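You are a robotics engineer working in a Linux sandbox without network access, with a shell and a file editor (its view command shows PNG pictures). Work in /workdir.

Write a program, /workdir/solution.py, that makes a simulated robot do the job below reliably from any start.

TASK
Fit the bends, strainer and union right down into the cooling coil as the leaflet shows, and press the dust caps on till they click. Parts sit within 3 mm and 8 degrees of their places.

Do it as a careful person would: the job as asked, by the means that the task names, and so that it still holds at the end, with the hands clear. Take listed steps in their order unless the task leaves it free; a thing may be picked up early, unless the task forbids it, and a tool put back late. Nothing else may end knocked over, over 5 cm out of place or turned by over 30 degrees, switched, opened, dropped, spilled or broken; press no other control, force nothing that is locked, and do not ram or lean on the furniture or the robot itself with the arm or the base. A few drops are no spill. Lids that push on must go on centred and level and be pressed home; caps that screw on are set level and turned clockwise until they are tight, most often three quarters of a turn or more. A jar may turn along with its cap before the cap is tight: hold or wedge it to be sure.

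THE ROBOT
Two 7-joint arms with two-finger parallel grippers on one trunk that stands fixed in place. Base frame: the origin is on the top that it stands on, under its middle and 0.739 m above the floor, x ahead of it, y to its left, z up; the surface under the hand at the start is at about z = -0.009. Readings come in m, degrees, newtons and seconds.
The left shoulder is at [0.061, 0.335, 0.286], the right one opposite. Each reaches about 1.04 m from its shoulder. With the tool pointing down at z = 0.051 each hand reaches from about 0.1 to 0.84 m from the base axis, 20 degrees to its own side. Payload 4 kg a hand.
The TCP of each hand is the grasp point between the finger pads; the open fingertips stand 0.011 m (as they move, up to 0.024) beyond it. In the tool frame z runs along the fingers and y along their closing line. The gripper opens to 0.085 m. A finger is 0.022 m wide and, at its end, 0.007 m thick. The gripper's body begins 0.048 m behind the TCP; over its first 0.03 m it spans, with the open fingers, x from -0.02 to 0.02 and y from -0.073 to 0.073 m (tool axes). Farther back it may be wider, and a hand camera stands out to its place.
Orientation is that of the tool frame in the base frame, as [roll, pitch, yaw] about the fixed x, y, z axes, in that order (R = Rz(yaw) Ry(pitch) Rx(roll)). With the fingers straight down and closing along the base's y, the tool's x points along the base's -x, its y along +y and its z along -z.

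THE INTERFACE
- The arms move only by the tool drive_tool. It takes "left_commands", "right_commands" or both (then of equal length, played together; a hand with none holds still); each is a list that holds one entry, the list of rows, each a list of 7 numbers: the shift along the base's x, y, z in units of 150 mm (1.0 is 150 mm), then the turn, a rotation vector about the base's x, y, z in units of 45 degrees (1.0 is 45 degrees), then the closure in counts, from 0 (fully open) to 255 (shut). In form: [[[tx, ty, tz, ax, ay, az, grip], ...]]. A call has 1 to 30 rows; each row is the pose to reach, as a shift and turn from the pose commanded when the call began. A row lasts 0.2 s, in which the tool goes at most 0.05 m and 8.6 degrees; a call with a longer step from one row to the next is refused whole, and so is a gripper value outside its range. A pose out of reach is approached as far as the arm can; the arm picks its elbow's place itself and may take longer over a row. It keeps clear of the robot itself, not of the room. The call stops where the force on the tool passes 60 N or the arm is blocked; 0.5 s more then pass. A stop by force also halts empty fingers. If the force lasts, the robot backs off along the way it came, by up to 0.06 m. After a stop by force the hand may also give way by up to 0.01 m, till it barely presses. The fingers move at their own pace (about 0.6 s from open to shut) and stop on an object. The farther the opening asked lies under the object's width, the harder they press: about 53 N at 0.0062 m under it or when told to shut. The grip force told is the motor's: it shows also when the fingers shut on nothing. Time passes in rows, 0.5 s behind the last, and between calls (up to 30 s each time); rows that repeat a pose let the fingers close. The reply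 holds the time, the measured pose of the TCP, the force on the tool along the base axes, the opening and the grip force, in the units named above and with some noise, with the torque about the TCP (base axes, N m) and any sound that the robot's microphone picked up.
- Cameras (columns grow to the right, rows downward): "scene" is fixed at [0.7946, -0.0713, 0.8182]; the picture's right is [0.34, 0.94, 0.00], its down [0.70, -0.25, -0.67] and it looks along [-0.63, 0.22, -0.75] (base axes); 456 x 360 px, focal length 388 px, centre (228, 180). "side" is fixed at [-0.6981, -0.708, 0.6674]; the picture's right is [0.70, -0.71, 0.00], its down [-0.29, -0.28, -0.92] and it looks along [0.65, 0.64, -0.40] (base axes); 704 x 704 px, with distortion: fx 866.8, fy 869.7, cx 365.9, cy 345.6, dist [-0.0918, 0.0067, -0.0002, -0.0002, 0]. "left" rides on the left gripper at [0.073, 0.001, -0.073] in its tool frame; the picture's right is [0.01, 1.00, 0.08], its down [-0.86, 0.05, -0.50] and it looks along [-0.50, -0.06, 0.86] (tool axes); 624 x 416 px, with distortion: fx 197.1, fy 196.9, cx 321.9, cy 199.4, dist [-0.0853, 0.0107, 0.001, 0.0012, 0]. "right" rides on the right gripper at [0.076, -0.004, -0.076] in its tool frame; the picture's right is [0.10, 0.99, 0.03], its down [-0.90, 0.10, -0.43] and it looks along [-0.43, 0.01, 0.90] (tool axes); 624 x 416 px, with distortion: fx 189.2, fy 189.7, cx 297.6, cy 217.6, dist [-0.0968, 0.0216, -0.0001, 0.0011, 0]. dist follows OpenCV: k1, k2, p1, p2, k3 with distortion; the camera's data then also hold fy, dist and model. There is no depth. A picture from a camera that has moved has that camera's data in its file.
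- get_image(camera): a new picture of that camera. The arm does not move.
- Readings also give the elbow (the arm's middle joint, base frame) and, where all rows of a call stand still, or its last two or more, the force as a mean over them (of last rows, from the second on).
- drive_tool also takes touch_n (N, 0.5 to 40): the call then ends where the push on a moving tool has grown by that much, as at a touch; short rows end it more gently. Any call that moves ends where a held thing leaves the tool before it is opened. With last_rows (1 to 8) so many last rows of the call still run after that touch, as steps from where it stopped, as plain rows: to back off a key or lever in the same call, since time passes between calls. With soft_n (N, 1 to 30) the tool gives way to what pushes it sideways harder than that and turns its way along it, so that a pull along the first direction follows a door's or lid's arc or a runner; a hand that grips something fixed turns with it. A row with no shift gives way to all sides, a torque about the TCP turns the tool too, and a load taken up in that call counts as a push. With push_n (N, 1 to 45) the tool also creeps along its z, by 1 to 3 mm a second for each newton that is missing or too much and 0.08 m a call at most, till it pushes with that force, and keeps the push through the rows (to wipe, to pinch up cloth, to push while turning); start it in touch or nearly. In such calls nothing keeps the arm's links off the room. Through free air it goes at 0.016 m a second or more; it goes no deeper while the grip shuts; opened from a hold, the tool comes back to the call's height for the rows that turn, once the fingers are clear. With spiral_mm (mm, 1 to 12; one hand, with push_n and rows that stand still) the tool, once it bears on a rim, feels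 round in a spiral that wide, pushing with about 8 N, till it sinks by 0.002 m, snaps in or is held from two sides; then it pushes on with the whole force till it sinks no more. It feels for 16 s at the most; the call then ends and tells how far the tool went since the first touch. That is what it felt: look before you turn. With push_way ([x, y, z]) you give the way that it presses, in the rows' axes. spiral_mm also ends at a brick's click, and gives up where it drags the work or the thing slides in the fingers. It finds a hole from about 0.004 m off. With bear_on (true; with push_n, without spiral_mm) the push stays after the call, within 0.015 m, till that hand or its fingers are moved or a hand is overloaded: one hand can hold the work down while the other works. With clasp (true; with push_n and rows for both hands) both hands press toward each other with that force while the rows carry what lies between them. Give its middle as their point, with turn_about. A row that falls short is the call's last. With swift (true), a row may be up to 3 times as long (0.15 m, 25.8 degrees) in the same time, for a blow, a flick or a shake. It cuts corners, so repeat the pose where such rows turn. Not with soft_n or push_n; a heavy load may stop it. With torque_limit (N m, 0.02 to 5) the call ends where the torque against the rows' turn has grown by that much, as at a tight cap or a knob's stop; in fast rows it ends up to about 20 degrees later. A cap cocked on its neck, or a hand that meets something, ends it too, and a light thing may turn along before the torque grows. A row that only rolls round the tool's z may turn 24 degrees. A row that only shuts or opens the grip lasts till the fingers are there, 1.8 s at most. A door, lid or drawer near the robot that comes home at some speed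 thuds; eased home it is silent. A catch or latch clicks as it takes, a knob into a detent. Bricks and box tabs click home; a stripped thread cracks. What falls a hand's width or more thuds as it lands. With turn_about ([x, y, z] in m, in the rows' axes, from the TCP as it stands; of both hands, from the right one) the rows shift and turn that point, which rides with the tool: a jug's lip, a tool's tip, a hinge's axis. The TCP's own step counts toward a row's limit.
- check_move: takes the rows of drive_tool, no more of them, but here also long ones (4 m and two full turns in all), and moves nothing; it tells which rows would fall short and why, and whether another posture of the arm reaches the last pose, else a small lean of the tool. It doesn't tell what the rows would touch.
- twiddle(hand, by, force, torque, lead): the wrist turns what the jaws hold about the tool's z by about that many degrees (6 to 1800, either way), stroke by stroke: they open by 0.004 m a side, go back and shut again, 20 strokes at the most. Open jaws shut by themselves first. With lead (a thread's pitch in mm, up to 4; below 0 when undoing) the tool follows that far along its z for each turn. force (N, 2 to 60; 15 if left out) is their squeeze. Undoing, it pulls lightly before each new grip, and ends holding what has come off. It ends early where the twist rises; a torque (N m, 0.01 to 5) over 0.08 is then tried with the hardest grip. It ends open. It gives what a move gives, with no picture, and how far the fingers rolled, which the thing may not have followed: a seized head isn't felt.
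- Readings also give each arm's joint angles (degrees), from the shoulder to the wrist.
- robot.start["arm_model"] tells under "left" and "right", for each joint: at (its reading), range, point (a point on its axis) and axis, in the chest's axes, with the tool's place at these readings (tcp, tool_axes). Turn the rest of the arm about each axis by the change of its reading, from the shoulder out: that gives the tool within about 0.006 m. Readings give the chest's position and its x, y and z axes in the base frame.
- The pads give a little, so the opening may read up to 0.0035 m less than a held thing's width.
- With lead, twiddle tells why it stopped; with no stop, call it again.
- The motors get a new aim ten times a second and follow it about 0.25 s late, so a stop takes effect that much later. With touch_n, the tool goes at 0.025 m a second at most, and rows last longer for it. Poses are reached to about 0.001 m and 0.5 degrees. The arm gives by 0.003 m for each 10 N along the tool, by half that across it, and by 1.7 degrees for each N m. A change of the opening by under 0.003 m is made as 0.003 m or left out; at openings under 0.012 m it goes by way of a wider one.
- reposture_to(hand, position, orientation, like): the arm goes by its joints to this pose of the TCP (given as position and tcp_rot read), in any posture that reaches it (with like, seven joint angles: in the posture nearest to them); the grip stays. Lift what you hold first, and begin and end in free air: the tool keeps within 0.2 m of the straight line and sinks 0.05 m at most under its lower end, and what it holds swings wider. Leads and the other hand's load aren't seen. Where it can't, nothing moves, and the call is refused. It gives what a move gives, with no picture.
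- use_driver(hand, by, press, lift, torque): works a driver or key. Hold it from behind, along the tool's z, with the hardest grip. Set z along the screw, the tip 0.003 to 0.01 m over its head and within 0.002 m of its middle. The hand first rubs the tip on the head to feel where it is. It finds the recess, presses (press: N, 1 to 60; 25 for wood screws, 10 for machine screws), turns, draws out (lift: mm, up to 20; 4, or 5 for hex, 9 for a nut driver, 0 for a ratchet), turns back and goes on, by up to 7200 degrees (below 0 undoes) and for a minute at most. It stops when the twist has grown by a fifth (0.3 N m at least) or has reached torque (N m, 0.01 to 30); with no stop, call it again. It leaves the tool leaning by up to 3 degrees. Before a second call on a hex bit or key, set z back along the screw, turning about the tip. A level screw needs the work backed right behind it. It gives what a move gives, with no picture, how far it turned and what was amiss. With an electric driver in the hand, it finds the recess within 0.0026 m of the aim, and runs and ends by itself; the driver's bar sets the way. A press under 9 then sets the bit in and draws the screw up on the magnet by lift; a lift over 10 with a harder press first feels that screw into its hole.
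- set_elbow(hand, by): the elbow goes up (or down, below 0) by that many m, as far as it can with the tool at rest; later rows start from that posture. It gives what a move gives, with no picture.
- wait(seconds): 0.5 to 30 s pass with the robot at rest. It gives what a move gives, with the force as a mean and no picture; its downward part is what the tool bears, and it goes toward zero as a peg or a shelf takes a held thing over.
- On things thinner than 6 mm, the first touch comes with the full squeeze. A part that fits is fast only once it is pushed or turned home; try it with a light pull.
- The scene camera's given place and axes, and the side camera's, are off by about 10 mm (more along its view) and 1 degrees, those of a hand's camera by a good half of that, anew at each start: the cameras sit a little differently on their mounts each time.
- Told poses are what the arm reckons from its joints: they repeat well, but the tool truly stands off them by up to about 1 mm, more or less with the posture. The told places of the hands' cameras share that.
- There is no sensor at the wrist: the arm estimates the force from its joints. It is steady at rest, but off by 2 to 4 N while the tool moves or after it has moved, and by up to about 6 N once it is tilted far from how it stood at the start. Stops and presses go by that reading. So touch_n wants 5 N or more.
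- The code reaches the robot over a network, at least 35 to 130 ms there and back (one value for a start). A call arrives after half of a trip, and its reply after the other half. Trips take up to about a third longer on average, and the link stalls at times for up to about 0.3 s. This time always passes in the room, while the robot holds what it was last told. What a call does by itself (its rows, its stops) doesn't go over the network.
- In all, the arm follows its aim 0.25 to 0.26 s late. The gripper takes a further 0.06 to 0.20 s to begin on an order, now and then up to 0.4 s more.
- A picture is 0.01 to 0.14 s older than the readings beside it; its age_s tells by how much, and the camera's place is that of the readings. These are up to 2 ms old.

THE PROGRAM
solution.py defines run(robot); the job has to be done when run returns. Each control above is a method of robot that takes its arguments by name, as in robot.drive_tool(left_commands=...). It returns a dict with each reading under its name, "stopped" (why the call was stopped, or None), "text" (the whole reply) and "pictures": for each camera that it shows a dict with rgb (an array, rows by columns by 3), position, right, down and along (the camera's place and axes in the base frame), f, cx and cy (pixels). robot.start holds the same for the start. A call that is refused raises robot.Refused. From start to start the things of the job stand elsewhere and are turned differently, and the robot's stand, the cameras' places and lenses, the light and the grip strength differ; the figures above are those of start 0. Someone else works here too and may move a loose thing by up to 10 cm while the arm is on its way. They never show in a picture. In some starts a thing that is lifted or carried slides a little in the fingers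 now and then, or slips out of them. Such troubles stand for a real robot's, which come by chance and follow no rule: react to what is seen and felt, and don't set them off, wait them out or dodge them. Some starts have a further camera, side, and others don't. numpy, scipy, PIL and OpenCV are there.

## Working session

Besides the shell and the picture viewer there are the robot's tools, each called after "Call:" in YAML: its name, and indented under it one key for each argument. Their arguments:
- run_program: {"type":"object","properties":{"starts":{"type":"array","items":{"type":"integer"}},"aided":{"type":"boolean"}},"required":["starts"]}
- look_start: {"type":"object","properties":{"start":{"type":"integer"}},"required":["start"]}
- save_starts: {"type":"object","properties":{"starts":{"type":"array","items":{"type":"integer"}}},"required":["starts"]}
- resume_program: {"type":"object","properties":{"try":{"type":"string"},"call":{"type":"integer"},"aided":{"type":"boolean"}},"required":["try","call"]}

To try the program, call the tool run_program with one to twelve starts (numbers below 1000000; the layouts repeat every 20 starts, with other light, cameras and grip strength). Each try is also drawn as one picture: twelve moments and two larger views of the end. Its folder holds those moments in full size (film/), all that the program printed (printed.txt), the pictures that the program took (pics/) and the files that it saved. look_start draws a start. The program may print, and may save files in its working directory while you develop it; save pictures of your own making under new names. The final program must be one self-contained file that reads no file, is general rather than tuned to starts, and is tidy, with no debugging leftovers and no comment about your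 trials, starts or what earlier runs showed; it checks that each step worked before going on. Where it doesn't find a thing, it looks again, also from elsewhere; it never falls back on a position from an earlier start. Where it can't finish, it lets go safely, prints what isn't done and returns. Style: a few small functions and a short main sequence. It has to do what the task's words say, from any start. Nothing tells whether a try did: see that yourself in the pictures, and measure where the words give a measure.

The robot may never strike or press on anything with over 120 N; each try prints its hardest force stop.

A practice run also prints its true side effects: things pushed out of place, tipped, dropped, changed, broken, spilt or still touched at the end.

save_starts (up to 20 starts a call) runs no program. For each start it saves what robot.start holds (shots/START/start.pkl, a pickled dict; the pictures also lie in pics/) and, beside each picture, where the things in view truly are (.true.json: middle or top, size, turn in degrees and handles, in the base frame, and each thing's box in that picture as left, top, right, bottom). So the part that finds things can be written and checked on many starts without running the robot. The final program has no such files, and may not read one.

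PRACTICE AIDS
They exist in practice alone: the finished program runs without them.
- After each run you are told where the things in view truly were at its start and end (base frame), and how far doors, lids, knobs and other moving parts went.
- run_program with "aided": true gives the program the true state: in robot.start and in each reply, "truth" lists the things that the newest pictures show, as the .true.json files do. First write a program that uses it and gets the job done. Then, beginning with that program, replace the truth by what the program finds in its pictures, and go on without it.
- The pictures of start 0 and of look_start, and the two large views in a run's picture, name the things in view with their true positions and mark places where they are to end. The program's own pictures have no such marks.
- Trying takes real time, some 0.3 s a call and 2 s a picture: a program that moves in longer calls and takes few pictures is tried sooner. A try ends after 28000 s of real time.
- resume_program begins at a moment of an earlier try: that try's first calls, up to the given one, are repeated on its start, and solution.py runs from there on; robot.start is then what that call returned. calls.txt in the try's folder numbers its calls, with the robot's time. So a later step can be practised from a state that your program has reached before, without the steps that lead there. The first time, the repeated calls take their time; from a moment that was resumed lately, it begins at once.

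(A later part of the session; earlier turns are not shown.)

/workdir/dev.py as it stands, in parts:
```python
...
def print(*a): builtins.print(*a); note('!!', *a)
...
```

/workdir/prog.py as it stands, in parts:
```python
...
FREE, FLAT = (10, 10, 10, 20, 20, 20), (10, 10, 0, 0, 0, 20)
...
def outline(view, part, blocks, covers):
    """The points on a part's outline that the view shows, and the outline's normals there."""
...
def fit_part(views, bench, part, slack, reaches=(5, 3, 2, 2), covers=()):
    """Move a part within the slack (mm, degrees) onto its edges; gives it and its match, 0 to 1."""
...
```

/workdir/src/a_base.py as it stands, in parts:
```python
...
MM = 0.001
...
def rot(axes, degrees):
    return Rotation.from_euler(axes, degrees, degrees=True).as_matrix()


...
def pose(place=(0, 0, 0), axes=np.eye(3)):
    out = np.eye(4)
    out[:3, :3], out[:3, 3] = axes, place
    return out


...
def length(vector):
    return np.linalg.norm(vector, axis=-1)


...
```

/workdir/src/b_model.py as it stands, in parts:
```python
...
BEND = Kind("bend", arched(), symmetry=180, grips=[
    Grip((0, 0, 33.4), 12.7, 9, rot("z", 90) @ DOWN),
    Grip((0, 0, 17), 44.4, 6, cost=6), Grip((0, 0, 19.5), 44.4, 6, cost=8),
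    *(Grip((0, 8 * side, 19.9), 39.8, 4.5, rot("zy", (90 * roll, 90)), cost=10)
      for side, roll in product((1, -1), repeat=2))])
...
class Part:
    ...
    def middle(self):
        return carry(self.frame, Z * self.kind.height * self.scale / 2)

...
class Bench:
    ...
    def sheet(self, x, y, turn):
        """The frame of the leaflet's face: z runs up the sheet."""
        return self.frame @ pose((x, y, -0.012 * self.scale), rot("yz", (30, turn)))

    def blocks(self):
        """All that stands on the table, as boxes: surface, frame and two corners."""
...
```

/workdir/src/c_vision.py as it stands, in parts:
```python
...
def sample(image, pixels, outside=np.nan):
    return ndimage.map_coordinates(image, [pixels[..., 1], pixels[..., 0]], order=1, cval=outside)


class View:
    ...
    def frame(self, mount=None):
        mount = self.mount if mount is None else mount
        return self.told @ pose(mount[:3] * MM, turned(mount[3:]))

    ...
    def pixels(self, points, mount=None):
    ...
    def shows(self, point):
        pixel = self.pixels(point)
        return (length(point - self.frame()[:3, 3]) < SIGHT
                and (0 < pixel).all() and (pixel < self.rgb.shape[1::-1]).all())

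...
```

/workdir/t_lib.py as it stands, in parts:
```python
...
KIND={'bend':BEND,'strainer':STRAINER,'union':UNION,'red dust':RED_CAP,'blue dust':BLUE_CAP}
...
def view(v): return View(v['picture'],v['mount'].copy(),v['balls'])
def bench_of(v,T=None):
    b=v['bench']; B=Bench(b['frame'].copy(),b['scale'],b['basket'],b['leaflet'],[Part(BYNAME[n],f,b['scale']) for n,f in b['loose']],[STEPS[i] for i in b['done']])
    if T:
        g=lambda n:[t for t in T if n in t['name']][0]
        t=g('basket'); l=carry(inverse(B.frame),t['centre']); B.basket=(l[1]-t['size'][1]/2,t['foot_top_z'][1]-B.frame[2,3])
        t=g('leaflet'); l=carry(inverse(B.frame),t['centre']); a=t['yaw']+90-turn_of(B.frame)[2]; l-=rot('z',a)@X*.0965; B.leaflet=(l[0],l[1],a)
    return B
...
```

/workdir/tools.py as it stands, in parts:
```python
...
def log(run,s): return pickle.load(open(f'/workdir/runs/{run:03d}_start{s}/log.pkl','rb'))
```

```bash
cd /workdir && cat src/d_plan.py src/e_arm.py src/f_job.py
```

```text
# ---------------------------------------------------------------- planning

HOVER, STAND_OFF = 0.05, 0.012
LEANS = (0, 15, -15, 30, -30, 45, -45, 60, -60, 90, -90)
SPARE_SPOTS = [(0.11, y, 0) for y in (0, -0.1, 0.1, -0.2, -0.28)] + [
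    (-0.06, -0.22, 0), (0.02, -0.41, -0.012), (0.12, -0.41, -0.012)]


class Room:
    """All that one arm has to keep clear of."""

    def __init__(self, arm, bench, without=None):
        self.arm, self.blocks, self.costs = arm, bench.blocks(), {}
        things = [STAND, arm.other.parked_balls(), bench.cups(),
                  *(part.balls() for part in bench.loose + bench.fitted() if part is not without)]
        self.balls, self.middle = np.vstack(things), bench.point((0.05, 0, 0))
        self.firsts = np.cumsum([0] + [len(thing) for thing in things[:-1]])

    def gaps(self, balls):
        """The gap between these balls and each obstacle."""
        centres, radii = balls[:, :3], balls[:, 3]
        boxes = [(box_gap(frame, corners, centres) - radii).min() for _, frame, corners in self.blocks]
        rest = (cdist(centres, self.balls[:, :3]) - radii[:, None]).min(0) - self.balls[:, 3]
        return np.r_[boxes, np.minimum.reduceat(rest, self.firsts)]

    def arm_gaps(self, tool, width, load=None):
        joints = posture(self.arm.side, tool)
        if joints is None:
            return np.array([-1.0])
        _, elbow, wrist, _ = skeleton(self.arm.side, joints)
        hand = np.vstack([self.arm.hand(width)] + ([load.balls()] if load else []))
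        return self.gaps(np.vstack([rod(elbow, wrist, 0.05), placed(tool, hand)]))

    def cost(self, tool, widths):
        """How awkward it is to open or shut the fingers at this pose; inf where they can't."""
        key = (np.r_[tool.ravel(), widths].round(4) + 0.0).tobytes()
        if key not in self.costs:
            self.costs[key] = np.inf
            gaps = np.inf
            for at, width in ((tool, widths[0]), (tool, widths[1]), (hover(tool), widths[1])):
                gaps = np.minimum(gaps, self.arm_gaps(at, width))
                if gaps.min() < 0.8 * MM:
                    return np.inf
            failures = sum(length(turn_of(tool @ inverse(old))) < 20
                           and length(tool[:3, 3] - old[:3, 3]) < 0.02 for old in self.arm.failed)
            self.costs[key] = (3 * np.exp(-gaps / (4 * MM)).sum() + (angle(tool[:3, 2], -Z) / 30) ** 2
                               + (tool[2, 1] / 0.15) ** 2 + 4 * failures)
        return self.costs[key]

    def route(self, start, goal, width, load=None):
        """Poses that lead up, across by the joints, and down to the goal; None if none is free."""
        side, margin = self.arm.side, 0.012 if load else 0.025
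        for inward, height in product((0, 0.03, 0.06), np.arange(0.1, 0.42, 0.025)):
            top_a, top_b = (shifted(end, Z * max(height - end[2, 3], 0)
                                    + unit((self.middle - end[:3, 3]) * (1, 1, 0)) * inward)
                            for end in (start, goal))
            a, b = posture(side, top_a), posture(side, top_b)
            if a is None or b is None:
                continue
            across = [skeleton(side, q)[3] for q in np.linspace(a, b, int(abs(b - a).max() / 6) + 3)]
            upright = line(start, top_a, 0.02) + line(top_b, goal, 0.02)
            if (all(self.arm_gaps(at, width, load).min() > margin for at in across)
                    and all(self.arm_gaps(at, width).min() > -MM for at in upright)):
                return across
        return None


def hover(tool):
    return tool @ pose(-Z * HOVER)


@dataclass
class Plan:
    """How to take a part (hold: the tool's pose in the part's frame) and where to bring it."""
    cost: float
    arm: object
    part: Part
    hold: np.ndarray
    width: float
    opening: float
    goal: np.ndarray


def holds(part):
    """The ways to hold a part: cost, the tool's pose in the part's frame, the width held."""
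    for grip, lean in product(part.kind.grips, LEANS):
        width, axes = grip.width * MM * part.scale, grip.axes @ rot("y", lean)
        for extra, aside, overlap in ((0, 0, grip.overlap), (2, 0, 4.5), (3, 7.5, 3.5), (3, -7.5, 3.5)):
            reach = np.array([aside * MM, 0, overlap * MM * part.scale - fingertip(width)])
            hold = pose(np.multiply(grip.centre, MM * part.scale) + axes @ reach, axes)
            for twin in part.kind.twins():
                yield grip.cost + extra, twin @ hold, width


def better_plan(best, arms, bench, part, goals):
    """The least awkward way to bring a part to one of these poses in one grip, if it beats best."""
    rooms = [Room(arm, bench, part) for arm in arms]
    for (cost, hold, width), room in product(sorted(holds(part), key=lambda h: h[0]), rooms):
        arm, take = room.arm, part.frame @ hold
        leans = [angle(tool[:3, 2], -Z) for tool in (take, goals[0] @ hold)]
        cost += 0.7 * arm.parked
        if max(leans) > 66 or cost + sum(np.square(leans)) / 900 >= best.cost:
            continue
        taking, opening = min((room.cost(take, (width, width + play)) + extra, width + play)
                              for play, extra in ((14 * MM, 0), (6 * MM, 2)))
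        if cost + taking >= best.cost:
            continue
        for goal in goals:
            put = goal @ hold
            total = cost + taking + room.cost(put, (width, width + 6 * MM))
            if total < best.cost:
                total += abs(posture(arm.side, put) - posture(arm.side, take)).max() / 120
            if (total < best.cost - 0.2 and room.route(take, put, width, part.at(inverse(hold)))
                    and room.route(arm.tool, hover(take), opening)):
                best = Plan(total, arm, part, hold, width, opening, goal)
    return best


def spare_poses(arms, bench, part, axes):
    """Poses in which the part, held in this attitude, can be set down on a free spot."""
    room, goals = Room(arms[0], bench, part), []
    lift = -part.at(pose(axes=axes)).skin()[..., 2].min()
    for spot in bench.point(SPARE_SPOTS):
        free = room.gaps(rod(spot + Z * 0.035, spot + Z * 0.05, 0.03, 2)).min() > 0
        if free and length(spot - part.middle()) > 0.04:
            for turn in range(0, 360, 30):
                frame = pose(axes=rot("z", turn) @ axes)
                goals.append(shifted(frame, spot + Z * lift - part.at(frame).middle() * (1, 1, 0)))
    return goals


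def plan_step(arms, bench, step):
    """The next move toward a step and whether it seats the part or only sets it out better."""
    parts = [part for part in bench.loose if part.kind is step.kind]
    seats = [bench.seated(step).frame @ twin for twin in step.kind.twins()]
    plan = Plan(60, *[None] * 6)
    for stage in ("seat", "stand up", "shift"):
        for part in parts:
            axes = np.eye(3) if stage == "stand up" else part.frame[:3, :3]
            goals = seats if stage == "seat" else spare_poses(arms, bench, part, axes)
            plan = better_plan(plan, arms, bench, part, goals) if goals else plan
        if plan.arm:
            return plan, stage == "seat"
    raise Setback(f"no {step.kind.name} " + ("can be gripped" if parts else "is to be seen"))


# ---------------------------------------------------------------- the arms

class Arm:
    def __init__(self, robot, name):
        self.robot, self.name, self.side = robot, name, 1 if name == "left" else -1
        self.other, self.load, self.parked, self.failed = None, None, False, []
        self.opening, self.mount = WIDE_OPEN, np.zeros(6)
        self.rest = pose((0.36, 0.5 * self.side, 0.45), rot("z", -60 * self.side) @ DOWN)
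        self.read(robot.start)
        camera = robot.start["pictures"][name]
        self.camera = carry(inverse(self.tool), camera["position"] - 0.012 * np.array(camera["along"]))

    def read(self, reply):
        own = {key[len(self.name) + 1:]: np.array(reply[key]) for key in reply if key.startswith(self.name)}
        self.tool = pose(own["position"], rot("xyz", own["tcp_rot"]))
        self.force, self.width, self.joints = own["ft_force"], float(own["width"]), own["joint angles"]
        self.stopped = reply.get("stopped")
        self.clicked = any(row.startswith("heard") and ("snap" in row or "click" in row)
                           for row in reply.get("text", "").splitlines())

    def hand(self, width):
        return np.vstack([hand_balls(width), np.r_[self.camera, 0.025]])

    def parked_balls(self):
        shoulder, elbow, wrist, tool = skeleton(self.side, posture(self.side, self.rest))
        return np.vstack([rod(shoulder, elbow, 0.06), rod(elbow, wrist, 0.055),
                          rod(wrist, tool[:3, 3], 0.08)])

    def look(self):
        picture = self.robot.get_image(camera=self.name)["pictures"][self.name]
        fingers = hand_balls(self.width)
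        fingers = placed(self.tool, fingers[fingers[:, 2] > -0.09])
        return View(picture, self.mount, np.vstack([fingers, STAND, self.other.parked_balls()]))

    def drive(self, path, **options):
        """Run through these poses; stops early where the robot does."""
        count = round(255 * (1 - self.opening / WIDE_OPEN))
        start = self.tool
        for first in range(0, len(path), 30):
            rows = [[*((at[:3, 3] - start[:3, 3]) / 0.15).tolist(),
                     *(turn_of(at @ inverse(start)) / 45).tolist(), count]
                    for at in path[first:first + 30]]
            self.read(self.robot.drive_tool(**{f"{self.name}_commands": [rows]}, **options))
            start = path[first + len(rows) - 1]
            if self.load and self.width < 5 * MM:
                self.load = None
                raise Setback("the part slipped out of the fingers")
            if self.stopped:
                break

    def move(self, *goals, step=0.04, **options):
        """Go straight from pose to pose; an unasked stop is a setback."""
        path = [at for a, b in zip([self.tool, *goals], goals) for at in line(a, b, step)]
        self.drive(path + path[-1:], **options)
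        if not options and (self.stopped or length(self.tool[:3, 3] - goals[-1][:3, 3]) > 0.012):
            raise Setback(f"the {self.name} arm did not get through ({self.stopped})")

    def settle(self, goal):
        """Go to a pose and work off what the arm misses it by."""
        for gain in (1, 0.7, 0.5):
            miss = inverse(self.tool) @ goal
            if length(miss[:3, 3]) > 0.6 * MM or length(turn_of(miss)) > 0.6:
                self.move(self.tool @ pose(miss[:3, 3] * gain, turned(turn_of(miss) * gain)), step=0.015)

    def set_fingers(self, opening):
        if opening != self.opening:
            self.opening = opening
            self.drive([self.tool] * 4)

    def swing(self, goal):
        """Go by the joints, through free air, into the elbow-up posture at this pose."""
        try:
            self.read(self.robot.reposture_to(
                hand=self.name, position=goal[:3, 3].tolist(), like=posture(self.side, goal).tolist(),
                orientation=Rotation.from_matrix(goal[:3, :3]).as_euler("xyz", degrees=True).tolist()))
        except self.robot.Refused as refusal:
            raise Setback(f"the {self.name} arm cannot go there ({refusal})") from None

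    def park(self):
        if not self.parked:
            if self.tool[2, 3] < 0.24:
                self.drive(line(self.tool, shifted(self.tool, Z * (0.27 - self.tool[2, 3]))))
            self.swing(self.rest)
            self.parked = True

    def travel(self, bench, goal, without=None):
        """Go to a pose round all obstacles, with the other arm out of the way."""
        self.other.park()
        across = Room(self, bench, without).route(self.tool, goal, self.width, self.load)
        if not across:
            raise Setback(f"no free way for the {self.name} arm")
        self.parked = False
        if self.load:
            self.move(*across, goal)
            return
        if across[0][2, 3] > self.tool[2, 3] + 2 * MM:
            self.move(across[0])
        self.swing(across[-1])
        if length(goal[:3, 3] - self.tool[:3, 3]) > 2 * MM:
            self.move(goal)

    def look_at(self, bench, target, heading, height):
        """A view of a point from about this heading and height; None where the arm has none."""
        for turn, higher in product((0, 20, -20), (0, 0.04)):
            axes = rot("z", heading + turn) @ DOWN
            back = 0.42 * (height + higher + 0.075) - 0.08
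            tool = pose(target + axes[:, 0] * back + Z * (height + higher), axes)
            try:
                self.travel(bench, tool)
                return self.look()
            except Setback:
                continue
        return None

    def look_round(self, bench, looks):
        """Views for these (target, heading, height), taken in the order of the wrist's roll."""
        def roll(look):
            x, y, _ = look[0] - SHOULDER * (1, self.side, 1)
            return self.side * wrap(np.degrees(np.arctan2(y, x)) - look[1] - 180)

        self.set_fingers(WIDE_OPEN)
        views = [self.look_at(bench, *look) for look in sorted(looks, key=roll, reverse=bool(self.joints[6] > 0))]
        return [view for view in views if view]


# ---------------------------------------------------------------- getting to know the bench

def find_bench(arm):
    arm.other.park()
    for x, y, z, heading in ((0.33, 0.02, 0.3, 0), (0.36, -0.08, 0.32, -20), (0.3, 0.12, 0.34, 0),
                             (0.3, 0.02, 0.32, -160)):
        arm.swing(pose((x, y, z), rot("z", heading) @ DOWN))
        bench = spot_coil(arm.look())
        if bench:
            return bench
    raise Setback("the coil is not to be seen")


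def touch_rim(arm, bench):
    """The height of the sockets' rims, felt with the shut fingers."""
    axes = bench.frame[:3, :3] @ rot("z", 90 * arm.side) @ DOWN
    tool = pose(bench.point(FAR[3]) + Z * fingertip(0), axes)
    arm.set_fingers(0)
    arm.travel(bench, shifted(tool, Z * 0.015))
    arm.move(shifted(tool, -Z * 0.012), step=1.5 * MM, touch_n=6)
    height, touched = arm.tool[2, 3] - fingertip(0), arm.stopped
    arm.move(hover(tool))
    if not touched:
        raise Setback("the coil is not where it was seen")
    return height


def calibrate(arm, bench):
    """Learn how the hand's camera truly sits, and where the coil stands, by sight and touch."""
    slack = [20, 20, 20, 4, 6, 10, 10, 10, 1, 1, 1]
    looks = [(bench.point((0, y, RIM)), heading * arm.side, height) for y, heading, height in (
        (-0.06, 5, 0.07), (0.06, 15, 0.16), (0, 90, 0.1), (0.05, 170, 0.07), (-0.05, 180, 0.16))]
    views = arm.look_round(bench, looks)
    if len(views) < 4 or not fit_coil(views, bench, slack, (24, 6, 0)):
        raise Setback(f"the {arm.name} camera does not show the coil clearly")
    bench.frame = shifted(bench.frame, Z * (touch_rim(arm, bench) - bench.point(Z * RIM)[2]))
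    slack[2] = 0
    fit_coil(views, bench, slack, (6, 0))
    return views


def view_half(arm, bench):
    middle = bench.point((0, 0.25 * arm.side, 0))
    return arm.look_round(bench, [(middle, heading, 0.24) for heading in range(0, 360, 60)])


def survey(arms, bench):
    views = [view for arm in arms for view in view_half(arm, bench)]
    bench.loose = find_parts(views, bench)


# ---------------------------------------------------------------- moving the parts

def pick(plan, bench):
    arm, part = plan.arm, plan.part
    arm.set_fingers(plan.opening)
    arm.travel(bench, hover(part.frame @ plan.hold))
    check_part(arm.look(), bench, part)
    take = part.frame @ plan.hold
    arm.settle(take @ pose(-Z * 0.025))
    arm.move(take, step=5 * MM, touch_n=10)
    if length(arm.tool[:3, 3] - take[:3, 3]) > 3 * MM:
        raise Setback(f"the fingers met something beside the {part.kind.name}")
    if not arm.stopped:
        arm.settle(take)
    miss = (inverse(take) @ arm.tool)[:3, 3] * (1, 0, 1)
    arm.set_fingers(0)
    if abs(arm.width + MM - plan.width) > 3 * MM:
        raise Setback(f"the fingers missed the {part.kind.name}")
    bench.loose.remove(part)
    arm.load = part.at(inverse(plan.hold @ pose(miss)))
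    arm.move(shifted(arm.tool, Z * 0.025), step=0.01)


def let_go(arm):
    arm.load = None
    arm.set_fingers(arm.width + 7 * MM)
    arm.move(hover(arm.tool), step=0.02)


def set_down(plan, bench):
    arm = plan.arm
    put = plan.goal @ inverse(arm.load.frame)
    arm.travel(bench, shifted(put, Z * STAND_OFF))
    arm.settle(shifted(put, Z * 4 * MM))
    arm.move(put, step=MM, touch_n=5)
    let_go(arm)
    bench.loose.append(plan.part.at(plan.goal))


def press(arm, put, clicks):
    """Push the held part down to its seat; tells whether it went home."""
    rest = arm.force
    arm.move(put, step=2 * MM, touch_n=8)
    clicked, home, entry = arm.clicked, False, arm.tool[:3, 3]
    for _ in range(25):
        short, push = arm.tool[2, 3] - put[2, 3], arm.force - rest
        home = clicked if clicks else short < 2 * MM and push[2] > 8
        if home or short < -5 * MM or push[2] > (15 if short > 6 * MM else 52):
            break
        aside = (0.6 * (entry - arm.tool[:3, 3]) + push * 0.05 * MM) * (1, 1, 0)
        arm.drive([shifted(arm.tool, aside - Z * 2.5 * MM)] * 2)
        clicked = clicked or arm.clicked
    if clicked:
        arm.drive([shifted(arm.tool, -Z * 2 * MM)] * 2)
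    arm.drive([shifted(arm.tool, Z * max(arm.force[2] - rest[2] - 4, 0) * 0.4 * MM)] * 2)
    return home


def insert(plan, bench, step):
    arm = plan.arm
    twin = inverse(bench.seated(step).frame) @ plan.goal
    above = Z * (SOCKET_DEPTH + STAND_OFF)
    arm.travel(bench, shifted(plan.goal @ inverse(arm.load.frame), above))
    view = arm.look()
    covers = [part.balls() for part in bench.fitted() + [arm.load.at(arm.tool @ arm.load.frame)]]
    fit_coil([view], bench, [2, 2, 0, 0.3] + [0] * 7, (6, 0), covers)
    put = bench.seated(step).frame @ twin @ inverse(arm.load.frame)
    for aside in (0, 2, -2, 4, -4):
        aim = shifted(put, unit(np.cross(put[:3, 1], Z)) * aside * MM)
        arm.settle(shifted(aim, Z * (SOCKET_DEPTH + 4 * MM)))
        if press(arm, aim, step.clicks):
            let_go(arm)
            arm.look()
            return
        arm.move(shifted(aim, above))
    raise Setback(f"the {step.kind.name} does not go home")


def recover(arms, bench):
    for arm in arms:
        if arm.load:
            raise SystemExit("holding")
        if not arm.parked:
            let_go(arm)


def fit(arms, bench, step):
    for _ in range(2):
        plan = None
        try:
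            plan, final = plan_step(arms, bench, step)
            pick(plan, bench)
            if final:
                insert(plan, bench, step)
                bench.done.append(step)
                return
            set_down(plan, bench)
        except Setback as setback:
            print(f"{step.name}: {setback}")
            if plan:
                plan.arm.failed.append(plan.part.frame @ plan.hold)
            recover(arms, bench)
            survey(arms, bench)
    raise Setback(step.name)


def run(robot):
    arms = right, left = Arm(robot, "right"), Arm(robot, "left")
    right.other, left.other = left, right
    try:
        bench = find_bench(right)
        views = []
        for arm in arms:
            calibrate(arm, bench)
            views += view_half(arm, bench)
        bench.loose = find_parts(views, bench)
        for step in STEPS:
            fit(arms, bench, step)
    except Setback as setback:
        print("Not done:", setback)
    for arm in arms:
        arm.park()
```

```bash
cd /workdir && cat dev.py dev_truth.py t_lib.py t_find.py tools.py build.py c.sh ed.py; ls runs
```

```text
# ======== dev logging
import builtins, pickle, sys, time, copy, traceback
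np.set_printoptions(precision=4, suppress=True, linewidth=220)
_F = open('out.txt', 'w'); _LOG = []; _T = {'truth': None, 'time': 0}
def note(*a): builtins.print(*a, file=_F, flush=True)
def print(*a): builtins.print(*a); note('!!', *a)
def _who():
    f = sys._getframe(2); n = []
    while f and f.f_code.co_name != 'run':
        if f.f_code.co_name[0] not in '<_': n.append(f.f_code.co_name)
        f = f.f_back
    return '.'.join(n[::-1])
_read = Arm.read
def _read2(s, reply):
    _read(s, reply); _T['time'] = reply['time']; _T['n'] = _T.get('n', -2) + 1
    extra = [l for l in reply.get('text', '').split('\n') if not l.startswith(('time', 'left', 'right', 'chest', 'head'))]
    note('  #%d %.1f' % (_T['n'], reply['time']), s.name[0], _who(), (s.tool[:3, 3] * 1000).round(1), 'f', s.force, 'w', s.width, 'q', s.joints.round().astype(int), extra or '')
Arm.read = _read2
def _bench_state():
    f = sys._getframe(1)
    while f:
        b = f.f_locals.get('bench')
        if isinstance(b, Bench):
            return dict(frame=b.frame.copy(), scale=b.scale, basket=b.basket, leaflet=b.leaflet, done=[STEPS.index(s) for s in b.done], loose=[(p.kind.name, p.frame.copy()) for p in b.loose])
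        f = f.f_back
_look = Arm.look
def _look2(s):
    v = _look(s); _T['n'] += 1
    _LOG.append(dict(picture=v.picture, mount=s.mount, balls=v.robot_balls, tool=s.tool.copy(), width=s.width, hand=s.name, who=_who(), truth=_T['truth'], time=_T['time'],
                     bench=_bench_state(), load=s.load and (s.load.kind.name, s.load.frame.copy())))
    note('  #%d picture %d' % (_T['n'], len(_LOG) - 1), _who())
    return v
Arm.look = _look2
_plan_step = plan_step
def plan_step(arms, bench, step):
    t = time.time(); p, final = _plan_step(arms, bench, step)
    note('PLAN', step.name, p.arm.name, 'final' if final else 'staging', 'cost %.1f lean %.0f %.0f' % (p.cost, angle((p.part.frame @ p.hold)[:3, 2], -Z), angle((p.goal @ p.hold)[:3, 2], -Z)), p.part.middle(), 'w', round(p.width, 4), '%.1fs' % (time.time() - t))
    return p, final
class _Robot:
    def __init__(s, r): s._r = r
    def __getattr__(s, n): return getattr(s._r, n)
    def get_image(s, **k):
        o = s._r.get_image(**k); _T['truth'] = o.get('truth'); return o
_run = run
def run(robot):
    _T['start'] = robot.start.get('truth'); _T['robot'] = robot; t = time.time()
    try: _run(_Robot(robot))
    except BaseException: note(traceback.format_exc()); builtins.print(traceback.format_exc()[-400:])
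    finally:
        note('END real %.0f s' % (time.time() - t))
        pickle.dump(dict(views=_LOG, truth=_T['start']), open('log.pkl', 'wb'))
_KIND = {'bend': BEND, 'strainer': STRAINER, 'union': UNION, 'red dust': RED_CAP, 'blue dust': BLUE_CAP}
def _parts(T, bench):
    out = []
    for n, kind in _KIND.items():
        for t in T:
            if n in t['name'] and t['tilt'] < 8 and t['centre'][2] < .08:
                A = rot('z', t['yaw'] + 90)
                p = Part(kind, pose(np.array(t['centre']) - Z * kind.height * bench.scale / 2, A), bench.scale)
                lo = p.frame[2, 3] - bench.frame[2, 3]
                p.frame[2, 3] += min([0, -.012 * bench.scale, .014 * bench.scale], key=lambda z: abs(z - lo)) - lo
                if all(length(p.middle() - q.middle()) > .008 for q in out): out.append(p)
    return out
def find_parts(views, bench):
    return _parts([t for v in _LOG[::-1][:18] for t in v['truth']], bench)
def check_part(view, bench, part):
    pass
_fit = fit
_seen = []
def fit(arms, bench, step):
    for t in [t for v in _LOG[::-1][:18] for t in v['truth']]:
        c = np.array(t['centre'])
        if (t.get('tilt') or 0) > 8 and all(length(c - q) > .01 for q in _seen):
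            _seen.append(c); note('CLOSE', t)
            arms[int(c[1] > 0)].look_round(bench, [(c, h, .13) for h in (45, 135, 225, 315)])
    if any(p.kind is step.kind for p in bench.loose):
        try: _fit(arms, bench, step)
        except Setback: print('SKIP', step.name)
from tools import *
import tools,prog,time,sys
from prog import *
KIND={'bend':BEND,'strainer':STRAINER,'union':UNION,'red dust':RED_CAP,'blue dust':BLUE_CAP}
BYNAME={s.kind.name:s.kind for s in STEPS}
def view(v): return View(v['picture'],v['mount'].copy(),v['balls'])
def bench_of(v,T=None):
    b=v['bench']; B=Bench(b['frame'].copy(),b['scale'],b['basket'],b['leaflet'],[Part(BYNAME[n],f,b['scale']) for n,f in b['loose']],[STEPS[i] for i in b['done']])
    if T:
        g=lambda n:[t for t in T if n in t['name']][0]
        t=g('basket'); l=carry(inverse(B.frame),t['centre']); B.basket=(l[1]-t['size'][1]/2,t['foot_top_z'][1]-B.frame[2,3])
        t=g('leaflet'); l=carry(inverse(B.frame),t['centre']); a=t['yaw']+90-turn_of(B.frame)[2]; l-=rot('z',a)@X*.0965; B.leaflet=(l[0],l[1],a)
    return B
def report(P,T,verbose=False):
    T=[(k,t) for n,k in KIND.items() for t in T if n in t['name']]; E=[]
    for k,t in T:
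        q=min([p for p in P if p.kind is k],key=lambda p:length(p.middle()-t['centre']),default=None)
        if q is None or length(q.middle()-t['centre'])>.02: print('   MISSING',k.name,t['centre'],t['tilt']); continue
        e=(q.middle()-t['centre'])/MM; tilt=angle(q.frame[:3,2],Z)
        dy=wrap(2*(np.degrees(np.arctan2(q.frame[1,1],q.frame[0,1]))-t['yaw']))/2 if k is BEND else 0
        sc=getattr(q,'score',1); riv=getattr(q,'rivals',[])
        E.append([*e,dy,sc])
        if verbose or length(e)>2 or abs(dy)>4 or t['tilt']>3 or tilt>3 or sc<.55 or (riv and riv[0][0]>sc-.1 and ('cap' not in k.name or riv[0][1]!=k.name)):
            print('  ',k.name,e.round(1),'yaw %.0f tilt %.0f/%d'%(dy,tilt,t['tilt']),'L' if q.level else 'free','%.2f'%sc,[(float(a),b) for a,b in riv])
    E=np.array(E); print('   n',len(P),'mean',E.mean(0).round(2),'sd',E.std(0).round(2),flush=True)
from t_lib import *
for a in sys.argv[1:]:
    r,s=map(int,a.split('/')); D=log(r,s); V=[v for v in D['views'] if v['who'].startswith('view_half')]
    b=bench_of(V[-1],D['truth']); t=time.time(); P=find_parts([view(v) for v in V],b); print(a,'%.0fs'%(time.time()-t)); report(P,D['truth'])
import json, glob, pickle, numpy as np, cv2
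def truth(s):
    out={}
    for f in sorted(glob.glob(f'/workdir/shots/{s}/pics/*.true.json')):
        for t in json.load(open(f))['things']:
            out[(t['name'],tuple(t['centre']))]=t
    return list(out.values())
def start(s): return pickle.load(open(f'/workdir/shots/{s}/start.pkl','rb'))
def sheet(ims, cols, name):
    h=max(i.shape[0] for i in ims); w=max(i.shape[1] for i in ims)
    rows=(len(ims)+cols-1)//cols
    S=np.zeros((rows*h,cols*w,3),np.uint8)
    for k,i in enumerate(ims):
        if i.ndim==2: i=np.dstack([i]*3)
        S[k//cols*h:k//cols*h+i.shape[0],k%cols*w:k%cols*w+i.shape[1]]=i
    cv2.imwrite(name,S[...,::-1])
def project(p,P):
    P=np.asarray(P,float); d=P-np.asarray(p['position'])
    z=d@np.asarray(p['along']); x=d@np.asarray(p['right'])/z; y=d@np.asarray(p['down'])/z
    if 'dist' in p:
        k1,k2,p1,p2,k3=p['dist']; r=x*x+y*y; g=1+r*(k1+r*(k2+r*k3))
        x,y=x*g+2*p1*x*y+p2*(r+2*x*x), y*g+p1*(r+2*y*y)+2*p2*x*y
    return np.stack([p['cx']+p['f']*x,p['cy']+p.get('fy',p['f'])*y],-1)
SETS=[1001,0,3,6,10,5016,12,15]
def data(s): return pickle.load(open(glob.glob(f'/workdir/runs/00[56]_start{s}/log.pkl')[0],'rb'))
def crop(p,P,k=3,n=300,im=None):
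    u=project(p,P); return cv2.warpAffine(p['rgb'] if im is None else im,np.array([[-k,0,n/2+k*u[0]],[0,-k,n/2+k*u[1]]]),(n,n),flags=cv2.INTER_CUBIC)
np.set_printoptions(precision=4,suppress=True,linewidth=200)
def log(run,s): return pickle.load(open(f'/workdir/runs/{run:03d}_start{s}/log.pkl','rb'))
import sys,glob
src=''.join(open(f).read() for f in sorted(glob.glob('/workdir/src/*.py')))
open('/workdir/prog.py','w').write(src)
for extra in sys.argv[1:]: src+='\n\n'+open('/workdir/'+extra).read()
open('/workdir/solution.py','w').write(src)
print(len(src.splitlines()),'lines')
#!/bin/bash
sed -E "s/ +/ /g; s/fit\.//g; s/ q \[[^]]*\]//; s/'head pan[^]]*\]',? ?//; s/\.move//; s/\.drive//; s/ \[\]//; s/\[ /[/g" | cut -c1-${1:-170}
def sub(f,a,b):
    f='/workdir/'+f; s=open(f).read(); assert s.count(a)==1,(f,s.count(a),a); open(f,'w').write(s.replace(a,b))
003_start16
004_start15
005_start1001
006_start0
006_start10
006_start12
006_start15
006_start17
006_start3
006_start5016
006_start6
007_start7
008_start2
008_start8
009_start0
009_start1
009_start11
009_start12
009_start14
009_start16
009_start17
009_start19
009_start3
009_start4
009_start5
009_start6
010_start5
```

```bash
cd /workdir && python3 build.py dev.py && cat > t_ov.py <<'E'
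from t_lib import *
def true_parts(T,b):
    out=[]
    for n,k in KIND.items():
        for t in T:
            if n in t['name'] and t['tilt']<8:
                out.append(Part(k,pose(np.array(t['centre'])-Z*k.height*b.scale/2,rot('z',t['yaw']+90)),b.scale))
    return out
def overlay(v,part,b,k=6,n=240,tint=False,covers=()):
    u=v.pixels(part.middle()); 
    im=v.picture['rgb'] if not tint else np.dstack([np.clip(128+v.tints[...,part.kind.tint]*90,0,255).astype(np.uint8)]*3)
    c=cv2.warpAffine(np.ascontiguousarray(im),np.array([[-k,0,n/2+k*u[0]],[0,-k,n/2+k*u[1]]]),(n,n),flags=cv2.INTER_CUBIC)
    P,_=outline(v,part,b.blocks(),covers)
    for q in v.pixels(P): cv2.circle(c,tuple(np.rint(n/2-k*(q-u)).astype(int)),1,(0,255,0),-1)
    return c
if __name__=='__main__':
    r,s=map(int,sys.argv[1].split('/')); D=log(r,s); V=[v for v in D['views'] if v['who'].startswith('view_half')]
    b=bench_of(V[-1],D['truth']); W=[view(v) for v in V]
    for t in D['truth']: print(t['name'],t['centre'],t['size'],t['tilt'])
    ims=[]
    for p in true_parts(D['truth'],b)[6:]:
        for v in [w for w in W if w.shows(p.middle())][:6:2] if p.kind is not BEND else W[6::2]:
            ims+= [overlay(v,p,b,5,200),overlay(v,p,b,5,200,True)]
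    sheet(ims,6,'v/a.png')
E
python3 t_ov.py 8/2
```

```text
1148 lines
copper return bend [0.163, 0.248, 0.02] [0.041, 0.012, 0.037] 0
copper return bend [0.167, 0.112, 0.02] [0.041, 0.012, 0.037] 0
copper return bend [0.246, 0.27, 0.02] [0.041, 0.012, 0.037] 0
copper return bend [0.245, 0.201, 0.02] [0.041, 0.012, 0.037] 0
copper return bend [0.292, 0.27, 0.02] [0.041, 0.012, 0.037] 0
copper return bend [0.291, 0.2, 0.02] [0.041, 0.012, 0.037] 0
copper return bend [0.347, 0.297, 0.02] [0.041, 0.012, 0.037] 0
copper inlet strainer [0.317, -0.275, 0.029] [0.018, 0.018, 0.056] 0
brass outlet union [0.267, -0.201, 0.025] [0.02, 0.02, 0.048] 0
red dust cap [0.156, -0.173, 0.009] [0.015, 0.015, 0.015] 0
blue dust cap [0.196, -0.315, 0.009] [0.021, 0.021, 0.015] 0
small cooling coil [0.251, 0.0, 0.048] [0.267, 0.093, 0.093] 0Traceback (most recent call last):
  File "/workdir/t_ov.py", line 19, in <module>
    for t in D['truth']: print(t['name'],t['centre'],t['size'],t['tilt'])
                                                     ~^^^^^^^^
KeyError: 'size'
```

View /workdir/v/a.png

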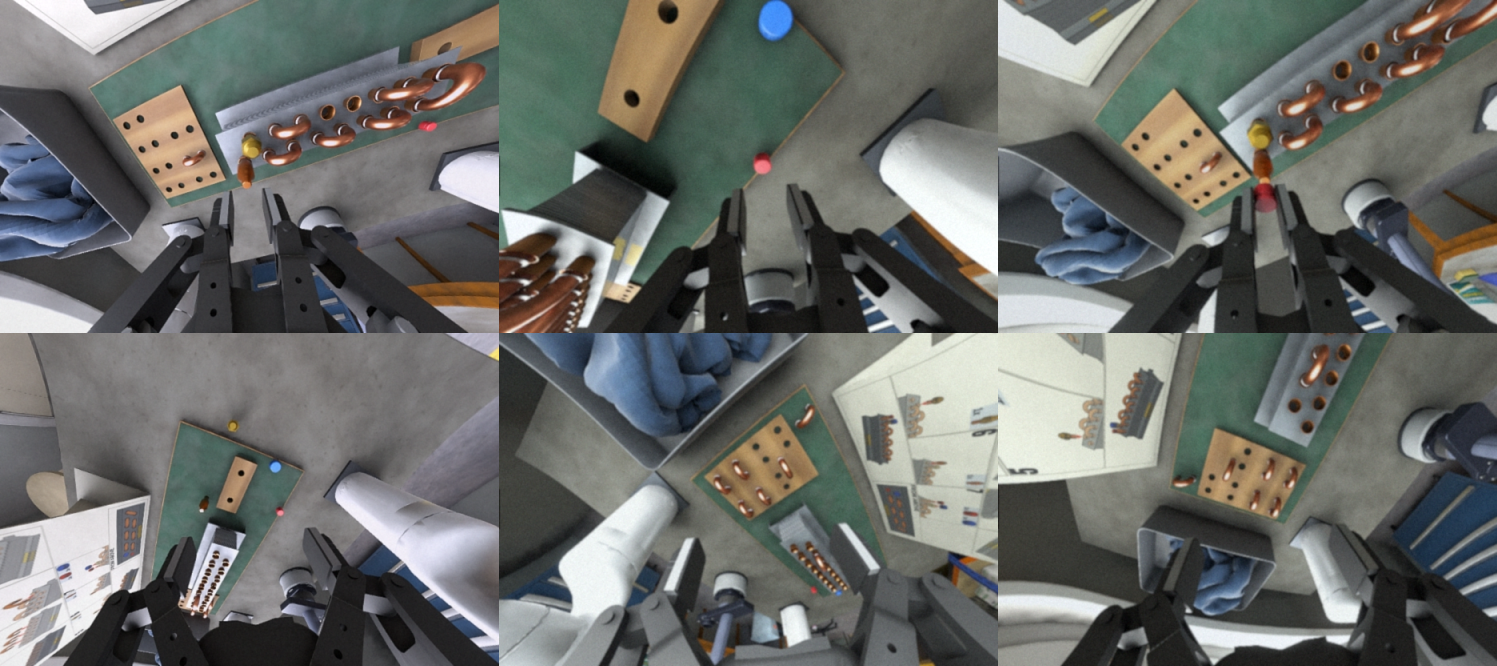

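```bash
cd /workdir && sed -i "/for t in D\['truth'\]: print/d" t_ov.py && python3 t_ov.py 8/2
```

```text
(no output)
```

View /workdir/v/a.png

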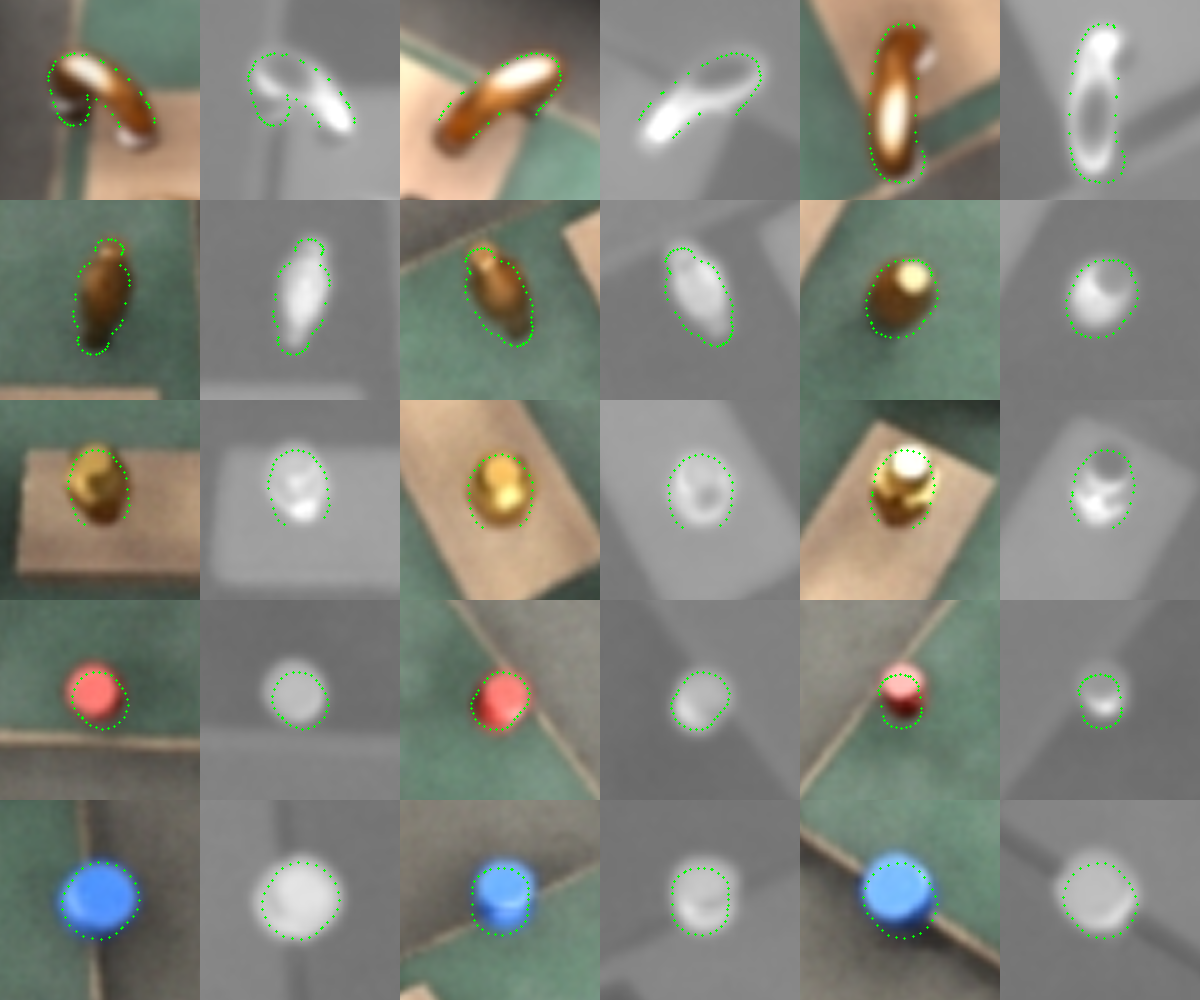

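```bash
cd /workdir && cat > t_res.py <<'E'
from t_ov import *
def shift(v,p,b):
    P,N=outline(v,p,b.blocks(),())
    if len(P)<15: return None
    px=v.pixels(P); sh=np.zeros(2)
    for reach in (4,2.5,2):
        st=np.arange(-reach-1,reach+1.1,.25); Q=(px+sh)[:,None]+N[:,None]*st[:,None]
        pr=np.stack([sample(v.rgb[...,k],Q) for k in range(3)],-1)
        if np.isnan(pr).any(): return None
        t=sample(v.tints[...,p.kind.tint],Q); tf=np.clip((t[:,:-8]-t[:,8:])/.15,0,1)
        fall=length(pr[:,2:-6]-pr[:,6:-2])*tf
        off=st[4:-4][fall.argmax(1)]; w=tf.max(1); A=np.c_[N,np.ones(len(N))]
        for _ in range(5):
            c=np.linalg.solve(A.T*w@A+.01*np.eye(3),A.T*w@off); w=tf.max(1)/(1+((A@c-off)/.7)**2)
        sh=sh+c[:2]
    return np.r_[sh,c[2]]
if __name__=='__main__':
  for a in sys.argv[1:]:
    r,s=map(int,a.split('/')); D=log(r,s); V=[v for v in D['views'] if v['who'].startswith('view_half')]
    b=bench_of(V[-1],D['truth']); W=[view(v) for v in V]; TP=true_parts(D['truth'],b)
    print(a,V[0]['mount'].round(2),V[-1]['mount'].round(2))
    for v in W:
        row=[]
        for p in TP:
            if v.shows(p.middle()) and length(p.middle()-v.frame()[:3,3])<.42:
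                s_=shift(v,p,b)
                if s_ is not None: row.append('%s(%3d,%3d) %4.1f %4.1f g%4.1f'%(p.kind.name[:2],*v.pixels(p.middle()),*s_))
        print(' age %.2f'%v.picture['age_s'],' | '.join(row[:4]))
E
python3 t_res.py 8/2 9/1 9/4
```

```text
8/2 [ 0.92  0.12 -9.1  -0.37  0.24  0.93] [-0.23  2.62  5.6   0.04  0.13  0.09]
 age 0.10 st(273,251) -0.9  0.6 g-0.4 | un(315,224) -1.9 -1.6 g-1.5 | re(334,155)  1.5  1.9 g-0.7 | bl(244,181)  0.3  0.7 g-0.5
 age 0.09 st(321,249) -0.8  0.6 g-0.9 | un(319,201)  0.2  1.4 g 0.1 | re(265,148)  1.0  0.5 g-0.3 | bl(250,231) -0.5  1.1 g-0.6
 age 0.11 st(348,212) -0.5  1.3 g-0.3 | un(299,188) -0.2  0.2 g-0.4 | re(233,204) -0.6 -0.2 g-0.3 | bl(297,253) -0.9  1.6 g-0.3
 age 0.11 st(325,167)  0.5  1.4 g-0.6 | un(276,198)  0.0  0.4 g-0.5 | re(266,251) -1.6  1.2 g-0.5 | bl(343,231) -0.4  2.2 g-0.2
 age 0.10 st(267,167)  0.6  0.2 g-0.3 | un(275,220)  0.6 -2.1 g-1.7 | re(321,253) -1.1 -1.2 g-1.9 | bl(347,180)  0.5  2.4 g-0.6
 age 0.12 st(244,213) -0.1 -0.4 g-0.4 | un(295,232)  0.4 -2.2 g-1.6 | re(358,211)  0.7  2.8 g-0.8 | bl(296,150)  0.8  1.2 g-0.3
 age 0.09 be(304,139) -1.2  2.4 g-0.6 | be(203,143) -1.6  0.5 g-1.2 | be(318,197)  0.2  0.4 g-0.2 | be(271,196) -0.1 -0.1 g 0.3
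 age 0.10 be(352,181) -0.5  0.8 g-0.2 | be(305, 93)  0.1 -0.0 g-0.9 | be(310,218)  0.6  3.0 g-0.1 | be(288,181) -0.0  0.6 g-0.3
 age 0.09 be(338,236) -0.6  0.1 g 0.2 | be(388,164) -0.3  0.0 g-0.3 | be(286,225) -1.3  3.0 g 0.0 | be(310,189)  0.1  0.7 g-0.0
 age 0.12 be(284,254)  0.3 -2.0 g-1.3 | be(364,250) -0.8  0.3 g 0.1 | be(268,209) -0.9  0.3 g-0.1 | be(314,209)  1.9 -1.6 g-1.7
 age 0.10 be(237,222) -0.6  1.1 g-1.0 | be(285,278) -0.6 -0.5 g-0.1 | be(274,185) -0.9 -0.8 g 0.5 | be(297,221) -0.9 -0.6 g 0.8
 age 0.11 be(240,164) -0.9  0.6 g-1.2 | be(208,237)  0.0 -0.4 g-0.5 | be(299,179) -0.1 -0.6 g 0.2 | be(276,216) -0.1 -0.8 g 0.5
9/1 [-2.94  2.75 -1.34 -0.26  0.45  0.22] [ 1.3   3.17 -0.94  0.61 -0.16 -0.15]
 age 0.07 st(318,218)  0.0 -0.1 g-0.3 | un(247,218) -0.5 -0.4 g-0.1 | re(319,176)  1.0  0.8 g-0.5 | bl(301,156)  0.3  0.0 g-0.4
 age 0.08 st(320,197)  0.7  1.0 g-0.1 | un(288,248) -0.2  0.3 g 0.0 | re(285,173)  0.4  0.0 g-0.4 | bl(259,179) -0.0  0.2 g-0.6
 age 0.07 st(301,185) -0.2 -0.0 g-0.5 | un(337,236) -0.1  0.5 g-0.1 | re(267,200) -0.9  0.4 g-0.7 | bl(262,221) -0.8  0.9 g-0.8
 age 0.09 st(281,195)  0.2  0.8 g-0.3 | un(355,188)  0.0  0.7 g-0.4 | re(283,225) -0.6  1.0 g-0.3 | bl(299,240) -0.5  1.4 g-0.5
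 age 0.10 st(281,215)  0.5  0.0 g-0.4 | un(315,145) -0.0  1.3 g-0.4 | re(313,227)  0.1  0.8 g-0.3 | bl(336,222)  0.3  0.9 g-0.3
 age 0.08 st(299,226)  0.2  0.7 g-0.0 | un(255,164)  0.7  1.0 g-0.9 | re(332,204)  0.9  1.4 g-0.6 | bl(341,181)  1.2  0.8 g-0.4
 age 0.07 be(311,190)  0.1 -0.0 g 0.0 | be(357,221) -0.0 -0.3 g-0.1 | be(311,220)  0.3 -0.4 g 0.1 | be(356,248)  0.0 -0.1 g-0.0
 age 0.07 be(356,191)  0.2 -0.1 g 0.1 | be(350,242)  0.9  2.2 g-0.1 | be(328,206)  0.2 -0.0 g 0.0 | be(324,255)  0.4  2.1 g-0.2
 age 0.09 be(375,226)  0.4  0.1 g-0.1 | be(326,247) -0.6  2.3 g 0.0 | be(350,211)  0.4  0.1 g 0.1 | be(300,234) -0.4  1.7 g-0.1
 age 0.09 be(353,258)  0.0 -0.4 g-0.2 | be(310,232) -0.1 -0.1 g-0.1 | be(355,232)  0.3 -0.1 g-0.0 | be(309,203)  0.6  0.2 g-0.2
 age 0.08 be(313,258)  0.1 -0.6 g 0.2 | be(316,210)  0.0 -0.7 g 0.1 | be(338,245) -0.2 -0.9 g 0.3 | be(343,194) -0.2 -0.4 g 0.2
 age 0.07 be(292,226)  0.6 -0.9 g 0.2 | be(341,204)  0.3 -0.8 g-0.0 | be(318,240) -0.6  1.3 g 0.1 | be(367,219)  0.1 -0.2 g-0.1
9/4 [-1.84 -4.64 -6.41 -0.73 -0.81  0.24] [-2.58  0.55  5.32  0.1   0.12  0.14]
 age 0.11 st(341,213) -0.3  0.9 g-0.5 | un(273,179)  0.2 -0.1 g-0.2 | re(405,152)  0.8  2.4 g-0.8 | bl(324,115)  1.1  1.5 g-0.2
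 age 0.11 st(343,193)  0.3  1.0 g-0.4 | un(282,225) -0.5  0.1 g-0.2 | re(321,102)  1.0  0.6 g-0.1 | bl(257,157) -0.1  0.3 g-0.6
 age 0.09 be(145, 47)  2.4 -0.6 g-0.3 | st(323,181)  0.2  0.0 g-0.6 | un(326,243) -0.7  0.6 g-0.2 | re(243,156) -0.8  0.0 g-0.7
 age 0.09 st(302,191)  0.0 -0.0 g-0.5 | un(368,221) -0.6  0.9 g-0.2 | re(257,232) -0.8  0.3 g-0.1
 age 0.09 st(303,212) -0.7 -0.2 g-0.8 | un(368,173) -0.5  0.7 g-0.2 | bl(381,228) -1.1  1.6 g-0.2
 age 0.12 st(322,221) -0.7  1.5 g-0.2 | un(317,148)  0.7  1.7 g-0.7 | re(393,232) -0.4  1.8 g-0.0 | bl(393,159)  0.3  2.5 g-0.8
 age 0.10 be(376,113)  0.9  0.3 g-0.3 | be(252, 98) -0.4 -1.0 g-1.4 | be(349,192)  0.2  0.2 g-0.1 | be(308,178) -0.1 -0.1 g-0.0
 age 0.10 be(407,165)  1.7  1.5 g-0.3 | be(335, 68)  1.3 -0.6 g-1.0 | be(341,206)  0.7  3.0 g-0.2 | be(320,170)  0.1  0.2 g-0.1
 age 0.12 be(379,233)  0.1  0.5 g 0.1 | be(431,143)  1.7  0.9 g-1.1 | be(319,210) -0.6  2.3 g-0.0 | be(342,176)  0.5  0.2 g 0.0
 age 0.09 be(311,249) -0.1 -0.6 g-0.2 | be(402,239) -0.7 -0.1 g-0.2 | be(303,196)  0.6 -0.4 g-0.3 | be(346,197)  2.2 -1.1 g-1.4
 age 0.11 be(256,209)  1.4 -1.3 g-1.0 | be(320,268) -0.4  0.0 g-0.2 | be(309,175) -0.1 -0.4 g 0.2 | be(330,210)  3.0  3.5 g-1.2
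 age 0.10 be(261,133) -0.8  0.0 g-0.8 | be(244,227) -1.9  2.1 g-1.2 | be(333,168)  0.2 -0.9 g 0.3 | be(311,204)  0.0 -0.9 g 0.5
```

```bash
cd /workdir && cat > t_res2.py <<'E'
from t_res import *
import collections
R=collections.defaultdict(list)
for r,s in [(8,2),(8,8)]+[(9,k) for k in (1,3,4,5,6,11,12,14,16,17,19)]:
    D=log(r,s); V=[v for v in D['views'] if v['who'].startswith('view_half')]
    b=bench_of(V[-1],D['truth']); TP=true_parts(D['truth'],b); row=[]
    for x in D['views']:
        if x['who'].endswith('pick'):
            v=view(x); tgt=(x['tool']@pose(Z*.065))[:3,3]; p=min(TP,key=lambda p:length(p.middle()-tgt))
            if length(p.middle()-tgt)>.03: continue
            s_=shift(v,p,b); q,m=fit_part([v],b,p,FLAT); e=x['tool'][:3,:3].T@(q.middle()-p.middle())/MM
            if s_ is not None: R[x['hand'],p.kind.name].append([*s_,*e[:2],m])
for k,a in sorted(R.items()): a=np.array(a); print(k,len(a),np.median(a,0).round(2),a.std(0).round(2))
E
python3 t_res2.py
```

```text
('left', 'bend') 44 [-0.28 -0.03 -0.1   0.33 -0.17  0.88] [0.87 1.18 0.35 1.72 0.73 0.15]
('left', 'blue cap') 11 [-0.56 -0.14 -0.17 -0.49  0.    0.83] [0.85 0.95 0.22 0.84 0.53 0.25]
('left', 'red cap') 10 [-0.09 -0.18 -0.12 -0.57  0.05  0.92] [0.58 0.79 0.12 0.74 0.49 0.28]
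('left', 'strainer') 5 [-0.71  0.36 -0.22 -1.56 -0.55  0.66] [0.71 0.94 0.13 1.63 0.72 0.12]
('left', 'union') 9 [-0.19  0.52  0.03 -0.98 -0.18  0.71] [0.98 1.99 0.67 2.2  0.76 0.19]
('right', 'bend') 41 [-0.03 -0.27 -0.1   0.23  0.05  0.84] [0.95 1.77 0.46 2.08 0.64 0.18]
('right', 'red cap') 2 [-0.38 -0.01 -0.08 -0.53 -0.06  0.91] [0.09 0.26 0.02 0.13 0.07 0.04]
('right', 'strainer') 7 [ 0.1  -0.46 -0.23  0.24 -0.11  0.66] [0.39 0.72 0.27 0.92 0.33 0.12]
('right', 'union') 8 [-0.29 -0.5   0.23 -0.66 -0.21  0.69] [0.7  1.14 0.22 1.44 0.65 0.13]
```

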